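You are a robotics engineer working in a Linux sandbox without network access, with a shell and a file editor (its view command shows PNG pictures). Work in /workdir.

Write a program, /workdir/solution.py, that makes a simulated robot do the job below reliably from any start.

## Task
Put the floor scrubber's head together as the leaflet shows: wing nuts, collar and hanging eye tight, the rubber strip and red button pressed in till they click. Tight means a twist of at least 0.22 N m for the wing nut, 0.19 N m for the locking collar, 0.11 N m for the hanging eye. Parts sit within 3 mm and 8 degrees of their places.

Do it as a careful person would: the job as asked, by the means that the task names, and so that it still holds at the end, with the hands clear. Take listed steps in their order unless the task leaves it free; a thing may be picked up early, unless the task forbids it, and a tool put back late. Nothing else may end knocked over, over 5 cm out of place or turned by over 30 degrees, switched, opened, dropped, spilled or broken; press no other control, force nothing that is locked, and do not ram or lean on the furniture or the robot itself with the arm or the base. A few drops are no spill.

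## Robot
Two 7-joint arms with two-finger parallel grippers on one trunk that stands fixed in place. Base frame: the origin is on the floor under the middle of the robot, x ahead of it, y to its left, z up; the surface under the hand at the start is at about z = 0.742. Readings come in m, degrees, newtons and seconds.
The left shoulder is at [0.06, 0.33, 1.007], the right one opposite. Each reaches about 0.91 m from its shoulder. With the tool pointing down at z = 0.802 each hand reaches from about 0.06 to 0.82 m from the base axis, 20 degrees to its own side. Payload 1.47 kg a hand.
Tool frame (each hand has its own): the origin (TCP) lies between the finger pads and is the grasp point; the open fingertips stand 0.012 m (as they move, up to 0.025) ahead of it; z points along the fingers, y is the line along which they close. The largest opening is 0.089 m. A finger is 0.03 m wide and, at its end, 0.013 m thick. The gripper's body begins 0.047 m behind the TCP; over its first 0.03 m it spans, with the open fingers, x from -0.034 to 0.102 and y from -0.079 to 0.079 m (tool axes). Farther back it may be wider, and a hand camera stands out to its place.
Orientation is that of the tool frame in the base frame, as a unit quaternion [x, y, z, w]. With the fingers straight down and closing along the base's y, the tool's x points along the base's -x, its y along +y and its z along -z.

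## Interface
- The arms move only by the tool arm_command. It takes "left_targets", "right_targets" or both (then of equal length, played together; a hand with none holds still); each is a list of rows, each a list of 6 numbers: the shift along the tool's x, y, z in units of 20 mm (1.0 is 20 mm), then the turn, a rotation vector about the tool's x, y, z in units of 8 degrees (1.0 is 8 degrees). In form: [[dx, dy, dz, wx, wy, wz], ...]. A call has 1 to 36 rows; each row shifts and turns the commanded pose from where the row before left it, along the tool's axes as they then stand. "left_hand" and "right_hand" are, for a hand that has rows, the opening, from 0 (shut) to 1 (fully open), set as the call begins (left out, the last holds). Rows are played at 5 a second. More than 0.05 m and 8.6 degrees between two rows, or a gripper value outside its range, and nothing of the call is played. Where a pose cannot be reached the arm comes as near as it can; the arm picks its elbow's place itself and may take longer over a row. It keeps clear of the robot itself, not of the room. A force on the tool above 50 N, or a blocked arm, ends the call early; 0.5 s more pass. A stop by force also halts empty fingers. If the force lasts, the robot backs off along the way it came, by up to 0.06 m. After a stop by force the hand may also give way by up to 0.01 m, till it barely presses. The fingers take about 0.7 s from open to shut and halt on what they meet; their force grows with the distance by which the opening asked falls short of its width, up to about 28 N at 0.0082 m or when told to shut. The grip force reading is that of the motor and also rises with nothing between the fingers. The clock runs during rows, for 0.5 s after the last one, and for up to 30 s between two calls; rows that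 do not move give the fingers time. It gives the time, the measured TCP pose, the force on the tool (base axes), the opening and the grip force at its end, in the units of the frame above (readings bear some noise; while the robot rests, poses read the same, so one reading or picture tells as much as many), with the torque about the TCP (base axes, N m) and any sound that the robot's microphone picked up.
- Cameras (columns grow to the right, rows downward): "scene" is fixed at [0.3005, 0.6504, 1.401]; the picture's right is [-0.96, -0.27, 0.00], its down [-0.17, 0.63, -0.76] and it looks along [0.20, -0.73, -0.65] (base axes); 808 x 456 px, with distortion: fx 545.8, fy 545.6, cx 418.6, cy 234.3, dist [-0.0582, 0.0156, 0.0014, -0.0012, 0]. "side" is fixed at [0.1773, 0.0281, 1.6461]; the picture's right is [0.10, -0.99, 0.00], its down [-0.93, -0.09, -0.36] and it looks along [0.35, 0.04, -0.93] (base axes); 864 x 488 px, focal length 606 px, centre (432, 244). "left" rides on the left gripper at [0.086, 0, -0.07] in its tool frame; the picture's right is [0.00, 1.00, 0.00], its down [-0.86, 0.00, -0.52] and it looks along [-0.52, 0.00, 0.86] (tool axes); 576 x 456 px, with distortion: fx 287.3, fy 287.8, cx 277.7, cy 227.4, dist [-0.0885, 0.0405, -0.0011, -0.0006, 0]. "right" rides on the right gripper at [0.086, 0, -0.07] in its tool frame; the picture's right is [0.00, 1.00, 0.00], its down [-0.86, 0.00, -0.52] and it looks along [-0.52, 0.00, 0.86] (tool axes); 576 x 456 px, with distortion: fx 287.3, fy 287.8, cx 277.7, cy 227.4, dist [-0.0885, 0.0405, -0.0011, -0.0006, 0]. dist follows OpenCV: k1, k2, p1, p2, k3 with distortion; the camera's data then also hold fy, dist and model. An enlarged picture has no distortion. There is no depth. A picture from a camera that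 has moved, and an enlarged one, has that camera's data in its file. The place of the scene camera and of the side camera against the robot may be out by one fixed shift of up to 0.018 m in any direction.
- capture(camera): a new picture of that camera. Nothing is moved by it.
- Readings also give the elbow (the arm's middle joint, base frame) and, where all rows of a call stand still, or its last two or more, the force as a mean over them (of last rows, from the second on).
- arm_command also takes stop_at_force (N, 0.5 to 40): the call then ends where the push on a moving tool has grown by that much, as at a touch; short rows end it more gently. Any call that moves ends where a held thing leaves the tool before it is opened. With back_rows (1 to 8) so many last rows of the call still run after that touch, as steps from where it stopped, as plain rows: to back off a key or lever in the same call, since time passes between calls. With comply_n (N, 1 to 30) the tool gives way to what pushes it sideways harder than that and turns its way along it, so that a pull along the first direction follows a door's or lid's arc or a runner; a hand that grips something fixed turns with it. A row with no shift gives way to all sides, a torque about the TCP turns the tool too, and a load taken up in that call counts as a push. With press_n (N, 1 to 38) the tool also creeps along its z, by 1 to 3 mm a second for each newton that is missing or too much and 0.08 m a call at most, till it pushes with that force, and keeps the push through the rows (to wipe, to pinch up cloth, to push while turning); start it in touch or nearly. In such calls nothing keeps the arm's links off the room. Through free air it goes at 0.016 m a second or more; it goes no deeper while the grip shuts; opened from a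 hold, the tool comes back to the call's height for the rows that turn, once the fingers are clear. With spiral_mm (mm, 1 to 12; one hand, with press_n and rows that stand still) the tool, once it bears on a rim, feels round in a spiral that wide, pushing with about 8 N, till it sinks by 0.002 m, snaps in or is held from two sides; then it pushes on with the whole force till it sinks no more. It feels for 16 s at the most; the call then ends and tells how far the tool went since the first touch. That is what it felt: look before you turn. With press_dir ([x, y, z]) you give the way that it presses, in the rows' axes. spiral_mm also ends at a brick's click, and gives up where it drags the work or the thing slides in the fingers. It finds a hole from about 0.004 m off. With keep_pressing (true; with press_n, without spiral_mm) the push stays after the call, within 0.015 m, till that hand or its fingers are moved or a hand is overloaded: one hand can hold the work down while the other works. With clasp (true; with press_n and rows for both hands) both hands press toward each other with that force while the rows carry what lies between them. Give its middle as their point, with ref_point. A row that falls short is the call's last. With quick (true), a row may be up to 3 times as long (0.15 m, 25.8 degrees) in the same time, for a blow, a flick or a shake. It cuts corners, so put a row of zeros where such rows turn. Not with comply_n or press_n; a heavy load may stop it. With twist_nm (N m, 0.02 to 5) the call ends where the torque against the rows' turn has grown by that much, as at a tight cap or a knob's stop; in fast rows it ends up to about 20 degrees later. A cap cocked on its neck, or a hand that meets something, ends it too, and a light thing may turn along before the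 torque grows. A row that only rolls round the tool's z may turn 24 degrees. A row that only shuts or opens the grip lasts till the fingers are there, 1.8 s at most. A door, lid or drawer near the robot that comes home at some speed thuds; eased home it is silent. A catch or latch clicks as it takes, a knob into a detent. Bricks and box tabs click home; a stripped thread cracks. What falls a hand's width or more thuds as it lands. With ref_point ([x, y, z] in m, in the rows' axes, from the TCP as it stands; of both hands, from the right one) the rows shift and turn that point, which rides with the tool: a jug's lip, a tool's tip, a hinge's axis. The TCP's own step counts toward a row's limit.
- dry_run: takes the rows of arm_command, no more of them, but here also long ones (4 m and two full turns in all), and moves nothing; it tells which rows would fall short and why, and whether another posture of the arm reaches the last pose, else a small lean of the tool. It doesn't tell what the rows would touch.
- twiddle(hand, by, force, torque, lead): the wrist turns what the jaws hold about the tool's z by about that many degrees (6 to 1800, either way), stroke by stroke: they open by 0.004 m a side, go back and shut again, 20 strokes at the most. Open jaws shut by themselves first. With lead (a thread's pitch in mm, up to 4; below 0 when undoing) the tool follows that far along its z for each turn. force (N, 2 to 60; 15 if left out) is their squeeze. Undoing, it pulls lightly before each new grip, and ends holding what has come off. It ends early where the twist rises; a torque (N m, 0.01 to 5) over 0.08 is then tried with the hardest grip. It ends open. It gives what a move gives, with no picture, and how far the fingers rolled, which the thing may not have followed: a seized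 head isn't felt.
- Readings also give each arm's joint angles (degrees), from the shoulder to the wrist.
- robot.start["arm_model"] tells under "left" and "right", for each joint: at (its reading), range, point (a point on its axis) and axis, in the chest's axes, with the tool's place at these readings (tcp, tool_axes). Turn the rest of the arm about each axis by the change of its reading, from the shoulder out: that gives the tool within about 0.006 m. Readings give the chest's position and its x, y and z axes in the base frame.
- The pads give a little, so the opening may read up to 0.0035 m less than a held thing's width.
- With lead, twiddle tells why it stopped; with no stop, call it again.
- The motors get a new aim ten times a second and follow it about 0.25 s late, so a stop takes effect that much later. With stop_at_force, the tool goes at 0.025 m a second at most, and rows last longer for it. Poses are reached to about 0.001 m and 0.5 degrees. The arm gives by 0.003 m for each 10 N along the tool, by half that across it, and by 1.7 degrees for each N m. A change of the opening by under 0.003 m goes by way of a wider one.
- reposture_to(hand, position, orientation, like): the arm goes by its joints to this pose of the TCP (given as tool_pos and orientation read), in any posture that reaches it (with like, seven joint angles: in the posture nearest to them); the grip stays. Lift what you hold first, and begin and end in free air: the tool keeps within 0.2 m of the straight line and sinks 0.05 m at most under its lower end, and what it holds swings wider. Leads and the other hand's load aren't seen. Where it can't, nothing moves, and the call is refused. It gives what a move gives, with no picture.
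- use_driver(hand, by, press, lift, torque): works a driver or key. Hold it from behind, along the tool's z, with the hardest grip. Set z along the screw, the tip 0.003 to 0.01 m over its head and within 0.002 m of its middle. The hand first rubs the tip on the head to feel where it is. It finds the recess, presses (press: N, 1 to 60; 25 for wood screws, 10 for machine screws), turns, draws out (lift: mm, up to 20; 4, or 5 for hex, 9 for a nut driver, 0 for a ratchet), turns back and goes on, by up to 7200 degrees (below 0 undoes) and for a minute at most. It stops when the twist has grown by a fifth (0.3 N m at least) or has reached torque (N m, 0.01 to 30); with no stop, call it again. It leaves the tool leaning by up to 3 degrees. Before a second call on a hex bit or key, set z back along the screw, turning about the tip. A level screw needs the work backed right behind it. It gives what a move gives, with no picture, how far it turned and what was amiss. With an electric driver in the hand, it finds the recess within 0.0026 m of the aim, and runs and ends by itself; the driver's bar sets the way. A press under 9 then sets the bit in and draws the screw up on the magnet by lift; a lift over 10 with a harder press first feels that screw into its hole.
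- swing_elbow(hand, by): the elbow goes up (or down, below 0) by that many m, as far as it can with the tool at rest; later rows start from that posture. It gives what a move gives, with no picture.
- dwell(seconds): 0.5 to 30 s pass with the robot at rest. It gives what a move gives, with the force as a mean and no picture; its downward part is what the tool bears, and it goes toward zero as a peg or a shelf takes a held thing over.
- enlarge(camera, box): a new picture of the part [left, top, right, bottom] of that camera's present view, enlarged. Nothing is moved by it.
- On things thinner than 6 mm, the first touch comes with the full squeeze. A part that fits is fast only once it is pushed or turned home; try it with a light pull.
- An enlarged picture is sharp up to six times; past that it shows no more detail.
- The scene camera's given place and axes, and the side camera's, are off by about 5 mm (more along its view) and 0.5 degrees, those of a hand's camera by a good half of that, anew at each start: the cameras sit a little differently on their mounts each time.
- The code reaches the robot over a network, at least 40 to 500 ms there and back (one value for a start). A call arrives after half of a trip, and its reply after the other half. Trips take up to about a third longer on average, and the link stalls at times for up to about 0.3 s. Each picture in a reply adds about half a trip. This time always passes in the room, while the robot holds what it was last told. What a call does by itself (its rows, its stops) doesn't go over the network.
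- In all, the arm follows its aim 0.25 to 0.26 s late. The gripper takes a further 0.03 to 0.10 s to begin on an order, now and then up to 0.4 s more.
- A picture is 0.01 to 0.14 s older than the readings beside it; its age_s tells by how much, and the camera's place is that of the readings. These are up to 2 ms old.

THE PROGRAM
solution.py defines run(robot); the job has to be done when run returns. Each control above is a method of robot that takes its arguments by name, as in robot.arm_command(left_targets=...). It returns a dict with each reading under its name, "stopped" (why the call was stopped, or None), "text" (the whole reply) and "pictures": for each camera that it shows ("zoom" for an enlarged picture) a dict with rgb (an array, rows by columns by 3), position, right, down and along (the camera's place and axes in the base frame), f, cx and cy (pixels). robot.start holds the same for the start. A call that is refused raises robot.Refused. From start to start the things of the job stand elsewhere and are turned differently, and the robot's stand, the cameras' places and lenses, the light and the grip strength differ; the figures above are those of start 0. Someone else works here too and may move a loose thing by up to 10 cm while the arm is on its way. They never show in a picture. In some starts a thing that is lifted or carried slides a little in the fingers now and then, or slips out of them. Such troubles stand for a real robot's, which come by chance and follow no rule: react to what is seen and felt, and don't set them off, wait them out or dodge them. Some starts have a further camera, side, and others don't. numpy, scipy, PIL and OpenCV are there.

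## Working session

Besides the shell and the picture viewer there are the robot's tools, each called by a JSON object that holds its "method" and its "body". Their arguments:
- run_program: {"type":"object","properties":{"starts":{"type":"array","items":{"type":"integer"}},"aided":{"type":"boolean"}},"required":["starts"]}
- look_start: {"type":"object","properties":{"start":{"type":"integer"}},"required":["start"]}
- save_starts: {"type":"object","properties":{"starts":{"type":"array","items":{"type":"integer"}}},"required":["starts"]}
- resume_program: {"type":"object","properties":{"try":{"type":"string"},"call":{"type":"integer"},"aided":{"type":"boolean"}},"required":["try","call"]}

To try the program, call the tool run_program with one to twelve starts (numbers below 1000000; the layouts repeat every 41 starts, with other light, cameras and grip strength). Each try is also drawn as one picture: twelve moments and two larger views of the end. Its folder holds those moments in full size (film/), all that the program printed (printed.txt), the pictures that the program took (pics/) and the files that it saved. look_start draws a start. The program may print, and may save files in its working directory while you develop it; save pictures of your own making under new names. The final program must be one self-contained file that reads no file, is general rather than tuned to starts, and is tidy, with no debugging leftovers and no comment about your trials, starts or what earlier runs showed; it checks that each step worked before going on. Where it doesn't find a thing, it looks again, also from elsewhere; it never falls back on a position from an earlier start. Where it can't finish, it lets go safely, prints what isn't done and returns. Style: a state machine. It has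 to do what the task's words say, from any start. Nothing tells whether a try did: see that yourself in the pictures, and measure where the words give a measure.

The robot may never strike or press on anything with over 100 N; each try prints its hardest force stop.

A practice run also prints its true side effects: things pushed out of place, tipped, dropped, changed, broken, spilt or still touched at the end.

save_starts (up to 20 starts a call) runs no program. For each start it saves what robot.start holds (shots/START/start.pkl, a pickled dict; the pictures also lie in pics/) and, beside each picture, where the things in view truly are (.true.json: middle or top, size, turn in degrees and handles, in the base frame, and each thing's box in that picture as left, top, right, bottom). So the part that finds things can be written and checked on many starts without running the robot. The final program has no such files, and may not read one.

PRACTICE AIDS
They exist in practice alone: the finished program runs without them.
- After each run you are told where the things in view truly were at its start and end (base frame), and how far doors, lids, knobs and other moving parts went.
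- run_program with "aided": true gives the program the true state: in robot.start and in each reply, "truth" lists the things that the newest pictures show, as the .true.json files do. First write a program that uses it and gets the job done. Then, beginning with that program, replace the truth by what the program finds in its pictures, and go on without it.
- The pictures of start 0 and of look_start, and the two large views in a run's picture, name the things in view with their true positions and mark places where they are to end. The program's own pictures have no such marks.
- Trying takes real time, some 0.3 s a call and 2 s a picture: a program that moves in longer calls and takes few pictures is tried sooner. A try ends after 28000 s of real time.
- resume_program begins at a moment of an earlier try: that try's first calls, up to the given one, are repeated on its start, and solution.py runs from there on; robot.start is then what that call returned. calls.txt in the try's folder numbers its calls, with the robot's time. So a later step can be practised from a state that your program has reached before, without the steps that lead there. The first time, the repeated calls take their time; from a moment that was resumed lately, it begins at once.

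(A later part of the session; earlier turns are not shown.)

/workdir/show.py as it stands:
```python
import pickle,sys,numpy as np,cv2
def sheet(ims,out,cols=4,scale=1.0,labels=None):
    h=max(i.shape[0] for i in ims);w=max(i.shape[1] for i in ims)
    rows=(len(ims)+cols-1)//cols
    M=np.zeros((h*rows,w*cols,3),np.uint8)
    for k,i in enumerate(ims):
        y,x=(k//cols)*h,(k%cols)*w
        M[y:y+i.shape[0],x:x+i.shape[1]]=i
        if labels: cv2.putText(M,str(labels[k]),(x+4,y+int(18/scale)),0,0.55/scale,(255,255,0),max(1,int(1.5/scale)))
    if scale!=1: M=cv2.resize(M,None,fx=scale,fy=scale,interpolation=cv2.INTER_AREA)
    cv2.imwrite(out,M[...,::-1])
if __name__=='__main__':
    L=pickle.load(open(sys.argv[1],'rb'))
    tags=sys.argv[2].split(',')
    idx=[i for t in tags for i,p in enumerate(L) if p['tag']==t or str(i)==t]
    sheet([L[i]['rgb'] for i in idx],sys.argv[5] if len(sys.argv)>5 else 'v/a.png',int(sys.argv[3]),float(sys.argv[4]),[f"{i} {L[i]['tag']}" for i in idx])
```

```bash
cd /workdir; ls; wc -l src/*.py *.py
```

```text
__pycache__
cal0.py
dev.py
exp.py
lib.py
mont.py
pics
rect.py
runs
shapefit.py
shots
show.py
solution.py
src
start0
t.py
tab.py
v
   80 src/p10_geometry.py
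  118 src/p20_shapes.py
  160 src/p30_vision.py
   89 src/p40_arm.py
   66 cal0.py
   15 dev.py
   66 exp.py
   51 lib.py
   12 mont.py
   24 rect.py
   71 shapefit.py
   16 show.py
   46 solution.py
   12 t.py
   14 tab.py
  840 total
```

```bash
cd /workdir; cat src/p10_geometry.py src/p20_shapes.py
```

```text
import itertools

import cv2
import numpy as np
from scipy.optimize import least_squares
from scipy.spatial.transform import Rotation

MM = 1e-3
X, Y, Z = np.eye(3)


# ---------------------------------------------------------------- geometry

def unit(v):
    v = np.asarray(v, float)
    return v / (np.linalg.norm(v, axis=-1, keepdims=True) + 1e-12)


def turn(axis, degrees):
    return Rotation.from_rotvec(unit(axis) * np.radians(degrees)).as_matrix()


def heading(v):
    return float(np.degrees(np.arctan2(v[1], v[0])))


def angle(a, b):
    return float(np.degrees(np.arccos(np.clip(unit(a) @ unit(b), -1, 1))))


def wrap(degrees, period=360.0):
    return (degrees + period / 2) % period - period / 2


def swing(a, b):
    """The shortest rotation that takes direction a to direction b."""
    axis = np.cross(a, b)
    return turn(axis if np.linalg.norm(axis) > 1e-9 else np.cross(a, [0.6, 0.8, 0.1]), angle(a, b))


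class Pose:
    """A rigid frame: `a @ b` chains two frames, `a(points)` maps points out of the frame."""

    def __init__(self, p=(0, 0, 0), R=None):
        self.p = np.array(p, float)
        self.R = np.eye(3) if R is None else np.array(R, float)

    def __matmul__(self, other):
        return Pose(self(other.p), self.R @ other.R)

    def __call__(self, points):
        return np.asarray(points, float) @ self.R.T + self.p

    @property
    def inv(self):
        return Pose(-self.R.T @ self.p, self.R.T)

    @property
    def axis(self):
        return self.R[:, 2]

    def shifted(self, v):
        return Pose(self.p + v, self.R)

    def turned(self, R, about=None):
        about = self.p if about is None else about
        return Pose(about + R @ (self.p - about), R @ self.R)

    def nudged(self, step):
        """Shifted by step[:3] and turned by the rotation vector step[3:], both in the outer axes."""
        return Pose(self.p + step[:3], Rotation.from_rotvec(step[3:]).as_matrix() @ self.R)

    def gap(self, other):
        """Distance in m and angle in degrees to another frame."""
        return (float(np.linalg.norm(other.p - self.p)),
                float(np.degrees(Rotation.from_matrix(self.R.T @ other.R).magnitude())))

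    def towards(self, other, share):
        spin = Rotation.from_matrix(other.R @ self.R.T).as_rotvec()
        return self.nudged(share * np.r_[other.p - self.p, spin])


# ---------------------------------------------------------------- shapes of the parts (mm)

def lathe(profile, sides=32):
    """Faces of a solid of revolution about z; its (radius, height) profile runs anticlockwise."""
    rim = [(np.cos(a), np.sin(a)) for a in np.linspace(0, 2 * np.pi, sides + 1)]
    faces = []
    for (r0, z0), (r1, z1) in zip(profile, profile[1:] + profile[:1]):
        for (c0, s0), (c1, s1) in zip(rim, rim[1:]) if r0 or r1 else []:
            face = [(r0 * c0, r0 * s0, z0), (r0 * c1, r0 * s1, z0), (r1 * c1, r1 * s1, z1), (r1 * c0, r1 * s0, z1)]
            faces.append(np.array(face[1:] if not r0 else face[:3] if not r1 else face))
    return faces


def prism(outline, z0, z1):
    """Faces of a convex, anticlockwise outline drawn out from z0 to z1."""
    sides = [[(*a, z0), (*b, z0), (*b, z1), (*a, z1)] for a, b in zip(outline, outline[1:] + outline[:1])]
    return [np.array(f, float) for f in sides + [[(*a, z1) for a in outline], [(*a, z0) for a in outline[::-1]]]]


def rectangle(x0, x1, y0, y1):
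    return [(x0, y0), (x1, y0), (x1, y1), (x0, y1)]


def circle(x, y, r, sides=24):
    return [(x + r * np.cos(a), y + r * np.sin(a)) for a in np.arange(sides) * 2 * np.pi / sides]


def placed(faces, p=(0, 0, 0), R=None):
    return [Pose(p, R)(f) for f in faces]


class Shape:
    """Points along the edges of a solid, from which its outline in any view is picked.

    `openings` are (outline, height) pairs: the rims of holes in a face that looks up.
    """

    def __init__(self, faces, spacing, openings=()):
        edges, triangles = {}, []
        for f in faces:
            normal = unit(np.cross(f[1] - f[0], f[2] - f[0]))
            triangles += [f[[0, i, i + 1]] for i in range(1, len(f) - 1)]
            for a, b in zip(f, np.roll(f, -1, 0)):
                key = frozenset((tuple(a.round(4) + 0), tuple(b.round(4) + 0)))
                edges.setdefault(key, [a, b, spacing]).append(normal)
        lines = [(*e, e[3] @ e[4] < 0.82) for e in edges.values() if len(e) == 5 and e[3] @ e[4] < 0.9999]
        for outline, z in openings:
            ring = np.array([(*a, z) for a in outline])
            lines += [(a, b, spacing, Z, Z, True) for a, b in zip(ring, np.roll(ring, -1, 0))]
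        rows = []
        for a, b, step, n1, n2, sharp in lines:
            count = max(1, round(np.linalg.norm(b - a) / step))
            rows += [np.r_[(a + (b - a) * (i + 0.5) / count) * MM, unit(b - a), n1, n2, sharp] for i in range(count)]
        rows = np.array(rows)
        self.points, self.tangents, self.n1, self.n2 = np.split(rows[:, :12], 4, axis=1)
        self.sharp = rows[:, 12] > 0
        self.triangles = np.array(triangles) * MM
        self.centre = (self.points.min(0) + self.points.max(0)) / 2
        self.radius = float(np.linalg.norm(self.points - self.centre, axis=1).max())

    def hides(self, eye, points):
        """Which of the points the solid hides from the eye, all in its own frame."""
        a, b, c = (self.triangles[:, i] - eye for i in range(3))
        normal = np.cross(b - a, c - a)
        depth = np.einsum('ij,ij->i', normal, a)
        front = depth < 0
        a, b, c, normal, depth = a[front], b[front], c[front], normal[front], depth[front]
        rays = points - eye
        rays = (rays - 0.3 * MM * unit(rays)).T
        hit = normal @ rays < depth[:, None]
        for u, v in ((a, b), (b, c), (c, a)):
            hit &= np.cross(u, v) @ rays <= 0
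        return hit.any(0)

    def outline(self, eye):
        """Indices of the edge points that show from the eye."""
        sight = eye - self.points
        f1, f2 = np.einsum('ij,ij->i', self.n1, sight) > 0, np.einsum('ij,ij->i', self.n2, sight) > 0
        index = np.flatnonzero((f1 != f2) | (self.sharp & f1))
        return index[~self.hides(eye, self.points[index])]


ON_EDGE = turn(X, 90)
STUDS = [(-60, -7), (60, -7)]
EYE_HOLE, BUTTON_HOLE, SLOT_Y = (-118, -7), (118, -7), 21
STUD = lathe([(0, 0), (2.95, 0), (2.95, 18.7), (2, 20.1), (0, 20.1)], 16)
WING = placed(prism([(6, 1), (16.8, 12.7), (16.3, 18.8), (12, 19.8), (4.3, 8.6)], -1.4, 1.4), R=ON_EDGE)

BLOCK = Shape(prism(rectangle(-135, 135, -28.9, 28.9), -22.5, 0) + [f for s in STUDS for f in placed(STUD, (*s, 0))],
              2.0, [(circle(*EYE_HOLE, 2.95), 0), (circle(*BUTTON_HOLE, 5.37), 0),
                    (rectangle(-100.3, 100.3, SLOT_Y - 3.33, SLOT_Y + 3.33), 0)])
PLATE = Shape(prism(rectangle(-73.9, 73.9, -16.9, 16.9), 0, 4.9)
              + lathe([(15, 4.9), (15, 42.9), (13.9, 44), (12.4, 44), (12.4, 4.9)]),
              2.0, [(circle(x, 0, 3.7), 4.9) for x in (-60, 60)])
NUT = Shape(lathe([(3.35, 0), (6.9, 0), (5.6, 9.9), (3.35, 9.9)], 24) + WING + placed(WING, R=turn(Z, 180)), 1.0)
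COLLET = Shape(lathe([(9.5, 0), (11.55, 0), (11.55, 12), (15.1, 12), (13.2, 21), (9.5, 21)]), 1.5)
COLLAR = Shape(lathe([(16, 0), (20, 0), (20, 20.5), (18.5, 22), (11.5, 22), (11.5, 18.5), (16, 18.5)]), 1.5)
EYE = Shape(lathe([(0, 0), (2.2, 0), (2.2, 8.5), (6, 8.5), (6, 10.7), (0, 10.7)], 16)
            + placed(lathe(circle(10.55, 0, 2.25, 16)), (0, 0, 23.5), ON_EDGE), 1.5)
BUTTON = Shape(lathe([(0, 0), (5, 0), (5, 8), (9, 8), (9, 16.4), (8.55, 17.5), (7.5, 18.1), (0, 18.1)]), 1.5)
STRIP = Shape(placed(prism([(-2.9, 0), (2.9, 0), (2.9, 24.6), (1.15, 32), (-1.15, 32), (-2.9, 24.6)], -100, 100),
                     R=turn(Z, 90) @ ON_EDGE), 2.5)

# One finger: its frame lies in the middle of the pad's front edge, z along the tool and y away from the other pad.
FINGER = Shape(prism(rectangle(-15.6, 15.6, -0.2, 7.8), -40, 0.6) + prism(rectangle(-10, 10, 7, 14.5), -45, -7)
               + prism(rectangle(-16, 16, 0, 32), -75, -35), 10.0)


def fingertip(width):
    """How far the fingertips stand ahead of the tool's point at this opening."""
    return np.sqrt(0.055 ** 2 - (width / 2 - 0.009) ** 2) - 0.030


def fingers(width):
    """The frames of the two fingers on the tool."""
    return [Pose((0, side * width / 2, fingertip(width)), turn(Z, 90 - 90 * side)) for side in (1, -1)]
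```

```bash
cd /workdir; cat src/p30_vision.py src/p40_arm.py; cat dev.py exp.py
```

```text
# ---------------------------------------------------------------- pictures and model fitting

class View:
    """An undistorted picture, with the tool's frame when it was taken and the camera's frame on the tool."""

    def __init__(self, picture, tool, mount):
        self.tool, self.mount = tool, mount
        self.rgb = picture['rgb']
        self.f, self.centre = picture['f'], np.array([picture['cx'], picture['cy']]) - 0.5
        self.size = np.array(self.rgb.shape[1::-1])
        self.blind = []
        self._slopes = None

    @property
    def camera(self):
        return self.tool @ self.mount

    def project(self, points):
        q = self.camera.inv(points)
        return q[..., :2] / np.maximum(q[..., 2:], 1e-3) * self.f + self.centre

    def rays(self, pixels):
        q = (np.asarray(pixels, float) - self.centre) / self.f
        return np.concatenate([q, np.ones_like(q[..., :1])], -1) @ self.camera.R.T

    def on_level(self, pixels, z):
        rays, eye = self.rays(pixels), self.camera.p
        return eye + rays * (z - eye[2]) / rays[..., 2:]

    def scale(self, point):
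        """Pixels for each metre at that point."""
        return self.f / max(self.camera.inv(point)[2], 0.02)

    def sees(self, points, others=()):
        """Which points lie in the picture, hidden neither by the fingers nor by other (shape, pose) pairs."""
        pixels = self.project(points)
        seen = np.all((pixels > 3) & (pixels < self.size - 4), axis=-1)
        for shape, pose in [*self.blind, *others]:
            if seen.any():
                seen[seen] = ~shape.hides(pose.inv(self.camera.p), pose.inv(points[seen]))
        return seen

    def slopes(self):
        """Colour gradients along the columns and rows, of the logarithm so that shade matters little."""
        if self._slopes is None:
            image = cv2.GaussianBlur(np.log(self.rgb.astype(np.float32) + 25), (0, 0), 0.8)
            self._slopes = [cv2.Scharr(image, -1, dx, 1 - dx, scale=1 / 32) for dx in (1, 0)]
        return self._slopes

    def contour(self, shape, pose, others=()):
        """The shape's visible edge points: indices, pixels and normals in the picture."""
        index = shape.outline(pose.inv(self.camera.p))
        index = index[self.sees(pose(shape.points[index]), others)]
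        pixels = self.project(pose(shape.points[index]))
        along = self.project(pose(shape.points[index] + shape.tangents[index] * 1e-4)) - pixels
        return index, pixels, unit(along[:, ::-1] * [1, -1])

    def edge_profiles(self, pixels, normals, reach):
        """How clearly an edge crosses each normal (0 to 1, and raw), pixel by pixel to both sides."""
        steps = np.arange(-reach, reach + 1)
        line = pixels[:, None] + steps[:, None] * normals[:, None]
        tangents = normals[:, ::-1] * [1, -1]
        gx, gy = (sum(cv2.remap(g, (line + k * tangents[:, None]).astype(np.float32), None, cv2.INTER_LINEAR)
                      for k in (-1.5, 0, 1.5)) / 3 for g in self.slopes())
        across = np.linalg.norm(gx * normals[:, None, :1] + gy * normals[:, None, 1:], axis=2)
        whole = np.sqrt((gx ** 2 + gy ** 2).sum(2)) + 1e-6
        return across ** 2 / (across ** 2 + EDGE_CONTRAST ** 2) * (across / whole) ** 8, across

    def edge_offsets(self, pixels, normals, spread):
        """For each contour point the way to the likeliest edge, in pixels, and how clear that edge is."""
        reach = int(np.ceil(2.5 * spread)) + 1
        clear, raw = self.edge_profiles(pixels, normals, reach)
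        steps = np.arange(1 - reach, reach)
        before, here, after = raw[:, :-2], raw[:, 1:-1], raw[:, 2:]
        merit = clear[:, 1:-1] * ((here >= before) & (here > after))
        best = (merit * here ** 0.25 * np.exp(-0.5 * (steps / spread) ** 2)).argmax(1)
        pick = np.arange(len(pixels)), best
        fine = 0.5 * (before - after)[pick] / np.minimum((before - 2 * here + after)[pick], -1e-9)
        return steps[best] + np.clip(fine, -0.5, 0.5), merit[pick]


EDGE_CONTRAST = 0.025
FREE = np.eye(6)
LEVEL = FREE[[0, 1, 5]]
UPRIGHT = FREE[[0, 1, 2, 5]]


def measure_edges(view, shape, pose, spread, others=()):
    """Matches of a shape's contour with the picture: points, pixels' normals, offsets in pixels and weights."""
    index, pixels, normals = view.contour(shape, pose, others)
    if len(index) < 5:
        return None
    spread = max(spread * view.scale(pose(shape.centre)), 1.2)
    offsets, clear = view.edge_offsets(pixels, normals, spread)
    return pose(shape.points[index]), normals, offsets, clear / (1 + (offsets / spread) ** 2) ** 2


def pixel_slopes(view, points, normals):
    """How far each contour pixel moves along its normal for a shift of its point."""
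    camera = view.camera
    q = camera.inv(points)
    inner = np.c_[normals, -np.einsum('ij,ij->i', normals, q[:, :2]) / q[:, 2]]
    return (inner * view.f / q[:, 2:]) @ camera.R.T


def fit(shape, pose, views, freedom=FREE, spreads=(2.0, 1.2, 0.7, 0.4, 0.25, 0.15), others=()):
    """Draws the shape onto the edges in the views; `freedom` lists the ways in which it may move."""
    basis = np.array(freedom, float).T * np.repeat([1, 1 / shape.radius], 3)[:, None]
    for spread in np.repeat(spreads, 2):
        centre = pose(shape.centre)
        H, g = np.zeros((6, 6)), np.zeros(6)
        for view in views:
            found = measure_edges(view, shape, pose, spread * MM, others)
            if found:
                points, normals, offsets, weights = found
                slopes = pixel_slopes(view, points, normals)
                J = np.c_[slopes, np.cross(points - centre, slopes)]
                H += J.T @ (J * weights[:, None])
                g += J.T @ (offsets * weights)
        H = basis.T @ H @ basis
        step = basis @ np.linalg.solve(H + np.eye(len(H)) * (1e-3 * np.trace(H) / len(H) + 1), basis.T @ g)
        pose = pose.turned(Rotation.from_rotvec(step[3:]).as_matrix(), centre).shifted(step[:3])
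    return pose


def agreement(shape, pose, views, others=(), slack=0.2 * MM):
    """The share of the shape's visible contour that lies on edges in the views."""
    merits = []
    for view in views:
        index, pixels, normals = view.contour(shape, pose, others)
        if len(index) >= 5:
            spread = max(slack * view.scale(pose(shape.centre)), 1.0)
            offsets, clear = view.edge_offsets(pixels, normals, spread)
            merits.append(clear * np.exp(-0.5 * (offsets / spread) ** 2))
    return float(np.concatenate(merits).sum() / max(sum(map(len, merits)), 40)) if merits else 0.0


def calibrate(shape, pose, views, spreads=(3.0, 2.0, 1.2, 0.7, 0.4, 0.25, 0.15)):
    """Fits a level shape and the camera's frame on the tool together; gives both."""
    mount = first = views[0].mount
    scale = np.r_[np.full(3, 3 * MM), 0.05, np.full(3, 3 * MM), np.full(3, 0.004)]
    for spread in np.repeat(spreads, 2):
        H, g = np.zeros((10, 10)), np.zeros(10)
        for view in views:
            found = measure_edges(view, shape, pose, spread * MM)
            if found:
                points, normals, offsets, weights = found
                slopes = pixel_slopes(view, points, normals)
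                J = np.c_[slopes, np.cross(points - pose.p, slopes)[:, 2], -slopes @ view.tool.R,
                          -np.cross(points - view.camera.p, slopes) @ view.tool.R] * scale
                H += J.T @ (J * weights[:, None])
                g += J.T @ (offsets * weights)
        drift = np.r_[np.zeros(4), mount.p - first.p, Rotation.from_matrix(mount.R @ first.R.T).as_rotvec()] / scale
        step = scale * np.linalg.solve(H + 20 * np.eye(10), g - 20 * drift)
        pose, mount = pose.nudged(np.r_[step[:3], 0, 0, step[3]]), mount.nudged(step[4:])
        for view in views:
            view.mount = mount
    return pose, mount


# ---------------------------------------------------------------- arms

FULL_OPENING = 0.089
DOWNWARD = np.diag([-1.0, 1.0, -1.0])
STILL = [0.0] * 6


def pointing_down(yaw, pitch=0.0):
    """The tool turned by `yaw` about the vertical; a positive `pitch` tips its fingers away from the camera."""
    return turn(Z, yaw) @ DOWNWARD @ turn(Y, -pitch)


def rows_between(start, goal, step, twist=8.0):
    """Rows of arm_command that lead straight from one frame to another."""
    distance, degrees = start.gap(goal)
    count = max(1, int(np.ceil(max(distance / step, degrees / twist) - 1e-6)))
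    spin = Rotation.from_matrix(start.R.T @ goal.R).as_rotvec(degrees=True) / count / 8
    return [np.r_[start.towards(goal, i / count).R.T @ (goal.p - start.p) / count / 0.02, spin].tolist()
            for i in range(count)]


class Arm:
    """One arm with its gripper and hand camera."""

    def __init__(self, robot, side, readings):
        self.robot, self.side, self.readings = robot, side, readings
        self.aim = self.pose
        picture = self.lens = robot.start['pictures'][side]
        axes = Rotation.from_matrix(np.array([picture['right'], picture['down'], picture['along']]).T).as_matrix()
        self.mount = self.pose.inv @ Pose(picture['position'], axes)

    def read(self, name):
        return np.array(self.readings[f'{self.side}_{name}'], float)

    @property
    def pose(self):
        return Pose(self.read('tool_pos'), Rotation.from_quat(self.read('orientation')).as_matrix())

    @property
    def width(self):
        return float(self.read('gripper_width'))

    def call(self, control, **arguments):
        reply = getattr(self.robot, control)(**arguments)
        self.readings.update(reply)
        return reply

    def play(self, rows, opening=None, **options):
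        """Plays rows, in as many calls as it takes; gives the reason why they were stopped, or None."""
        if opening is not None:
            options[f'{self.side}_hand'] = float(np.clip(opening / FULL_OPENING, 0, 1))
        for first in range(0, len(rows), 36):
            stopped = self.call('arm_command', **{f'{self.side}_targets': rows[first:first + 36]}, **options)['stopped']
            if stopped:
                return stopped
        return None

    def move(self, *goals, step=0.035, rest=1, opening=None, **options):
        """Goes straight through the given frames of the tool."""
        rows = [row for a, b in zip((self.aim, *goals), goals) for row in rows_between(a, b, step)]
        stopped = self.play(rows + [STILL] * rest, opening, **options)
        self.aim = self.pose if stopped or options else goals[-1].towards(self.pose, 0.3)
        return stopped

    def grip(self, opening):
        self.play([STILL], opening)
        return self.width

    def rest(self, seconds=0.5):
        self.call('dwell', seconds=seconds)
        return self.read('mean force')

    def look(self, point=None, size=0.05):
        """An enlarged picture that shows `size` m around a point, or else all that the hand's camera sees."""
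        height, width = self.lens['rgb'].shape[:2]
        middle, half = np.array([width, height]) / 2, np.array([width, height]) / 2
        if point is not None:
            q = (self.pose @ self.mount).inv(point)
            depth = max(q[2], 0.03)
            ray = q[:2] / depth
            bend = 1 + self.lens['dist'][0] * (ray @ ray) + self.lens['dist'][1] * (ray @ ray) ** 2
            half = half * np.clip(size * self.lens['f'] / depth / height, 1 / 6, 1)
            middle = np.clip(ray * bend * self.lens['f'] + [self.lens['cx'], self.lens['cy']], half, 2 * middle - half)
        box = np.r_[middle - half, middle + half].round(2).tolist()
        view = View(self.call('enlarge', camera=self.side, box=box)['pictures']['zoom'], self.pose, self.mount)
        view.blind = [(FINGER, view.tool @ finger) for finger in fingers(self.width)]
        return view
"""dev helper: execs all src parts into this namespace"""
import glob,pickle,sys,os,time
for _f in sorted(glob.glob('/workdir/src/p*.py')): exec(compile(open(_f).read(),_f,'exec'))
from show import sheet
np.set_printoptions(precision=2,suppress=True,linewidth=170)
def draw(view,items,others=()):
    im=view.rgb.copy()
    for k,(shape,pose) in enumerate(items):
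        i,px,n=view.contour(shape,pose,others)
        for a in px: cv2.circle(im,tuple(int(x) for x in np.round(a*16)),16,[(0,255,255),(255,0,255),(0,255,0),(255,255,0)][k%4],-1,cv2.LINE_AA,4)
    return im
_c,_s=np.cos(np.radians(31.17)),np.sin(np.radians(31.17))
NOM=Pose([0.086,0,-0.07],np.array([[0,1,0],[-_c,0,-_s],[-_s,0,_c]]).T)
def mountx(x): return NOM@Pose(np.array(x[3:])*MM,Rotation.from_rotvec(np.array(x[:3])*MM).as_matrix())
def pstr(p): return f"{p.p*1000} yaw {heading(p.R[:,0]):.1f} tilt {angle(p.axis,Z):.1f}"
"""helpers for aided experiments"""
from dev import *
LOG=[]
class Ex:
    def __init__(s,robot):
        s.r=robot; s.rd=dict(robot.start)
        if 'pictures' not in robot.start or 'left' not in robot.start['pictures']:
            robot.start['pictures']=pickle.load(open('/workdir/shots/0/start.pkl','rb'))['pictures']
        s.L=Arm(robot,'left',s.rd); s.R=Arm(robot,'right',s.rd)
    def truth(s,name,k=0):
        T=[t for t in s.rd['truth'] if t['name']==name]
        return T[k] if len(T)>k else None
    def prior(s,name,k=0,dz=0):
        t=s.truth(name,k); return Pose([*t['centre'][:2],t['foot_top_z'][0]+dz],turn(Z,t['yaw']))
def keep(v,tag,items=()):
    LOG.append(dict(rgb=draw(v,items),raw=v.rgb,tag=tag,f=v.f,centre=v.centre,tool=(v.tool.p,v.tool.R),mount=(v.mount.p,v.mount.R)))
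def save(): pickle.dump(LOG,open('log.pkl','wb'))
def say(a,tag,stopped=None):
    extra=[l for l in a.readings['text'].split('\n') if not any(l.startswith(k) for k in('t:','left_','right_','chest','left joints','right joints','stopped'))]
    print(f"{a.readings['t']:6.1f} {tag:14s} p{a.pose.p*1000} yaw {heading(-a.pose.R[:,0]):.1f} w {a.width*1000:.1f} ff {a.read('finger_force')} F{a.read('ft_force')} M{a.read('moment')} j7 {a.read('joint angles')[6]}",(stopped or '')[:110],extra or '',flush=True)
def yaw_to(a,p,yaw,cur,pitch=0,**k):
    n=int(abs(yaw-cur)//90)+1; p0=a.aim.p
    return a.move(*[Pose(p0+(np.array(p)-p0)*(i+1)/n,pointing_down(cur+(yaw-cur)*(i+1)/n,pitch if i==n-1 else 0)) for i in range(n)],**k)
def calib(a,B,sg):
    V=[];cur=0
    for yaw,pitch in((20,15),(90,-10),(180,0)):
        R=pointing_down(sg*yaw,pitch); c=B([-sg*0.03,0,0])
        yaw_to(a,c-R@[0.02,0,0.11],sg*yaw,cur,pitch); cur=sg*yaw; a.rest()
        V+=[a.look(B([x,0,0]),0.1) for x in(-sg*0.095,sg*0.05)]
    B,a.mount=calibrate(BLOCK,B,V)
    print('calib',a.side,pstr(B),(NOM.inv@a.mount).p*1000,Rotation.from_matrix((NOM.inv@a.mount).R).as_rotvec()*1000,[round(agreement(BLOCK,B,[v]),2) for v in V])
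    for v in V: keep(v,'cal',[(BLOCK,B)])
    return B
def resume(robot,run):
    e=Ex(robot)
    for a,m in zip((e.L,e.R),pickle.load(open(f'/workdir/runs/{run}/mounts.pkl','rb'))): a.mount=Pose(*m)
    return e
def roll(d,lead=0,rate=16):
    n=int(np.ceil(abs(d)/rate)); return [[0,0,lead*d/360/n/20,0,0,d/n/8]]*n
def twist(a,n=4):
    m=[]
    for i in range(n):
        a.play([STILL]); m.append(a.read('moment')@a.pose.axis)
    return float(np.mean(m))
def hold_pose(B,end,x=0.12,lean=50,z=-0.002):
    inward=-end*B.R[:,0]
    return Pose(B([end*x,0,z]),pointing_down(heading(-inward),-lean))
INHAND=lambda T: np.array([np.r_[T.R[:,0],0,0,0],np.r_[T.R[:,2],0,0,0],np.r_[0,0,0,T.R[:,1]],np.r_[T.R[:,1],0,0,0]])
def xpick(e,a,shape,P,yaw,cur,w,tip,name='p'):
    """P upright prior; tips `tip` above the part's bottom"""
    def at(P): return Pose(P.p+[0,0,tip+fingertip(w)],pointing_down(yaw))
    yaw_to(a,at(P).p+[0,0,0.045],yaw,cur,opening=w+0.014); a.rest()
    v=a.look(P(shape.centre),max(0.05,2.4*shape.radius)); P=fit(shape,P,[v],LEVEL); keep(v,name,[(shape,P)]); print(name,pstr(P),agreement(shape,P,[v]))
    s=a.move(at(P),step=0.015); say(a,'down',s)
    a.grip(0); say(a,'grip')
    H=a.pose.inv@P; H.p[1]=0
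    a.move(a.aim.shifted([0,0,0.09])); a.rest()
    v=a.look((a.pose@H)(shape.centre),max(0.05,2.4*shape.radius)); Q=fit(shape,a.pose@H,[v],INHAND(a.pose)); keep(v,name,[(shape,Q)]); H2=a.pose.inv@Q
    print('in hand',H.p*1000,H2.p*1000,H2.axis,agreement(shape,Q,[v]))
    return H,H2
def creep_to(a,T,tol=0.35e-3,n=4):
    for i in range(n):
        err=T.p-a.pose.p
        if np.linalg.norm(err[:2])<tol: break
        a.play(rows_between(a.aim,a.aim.shifted(err),0.02)+[STILL]); a.aim=a.aim.shifted(err)
    print('creep',i,(T.p-a.pose.p)*1000)
```

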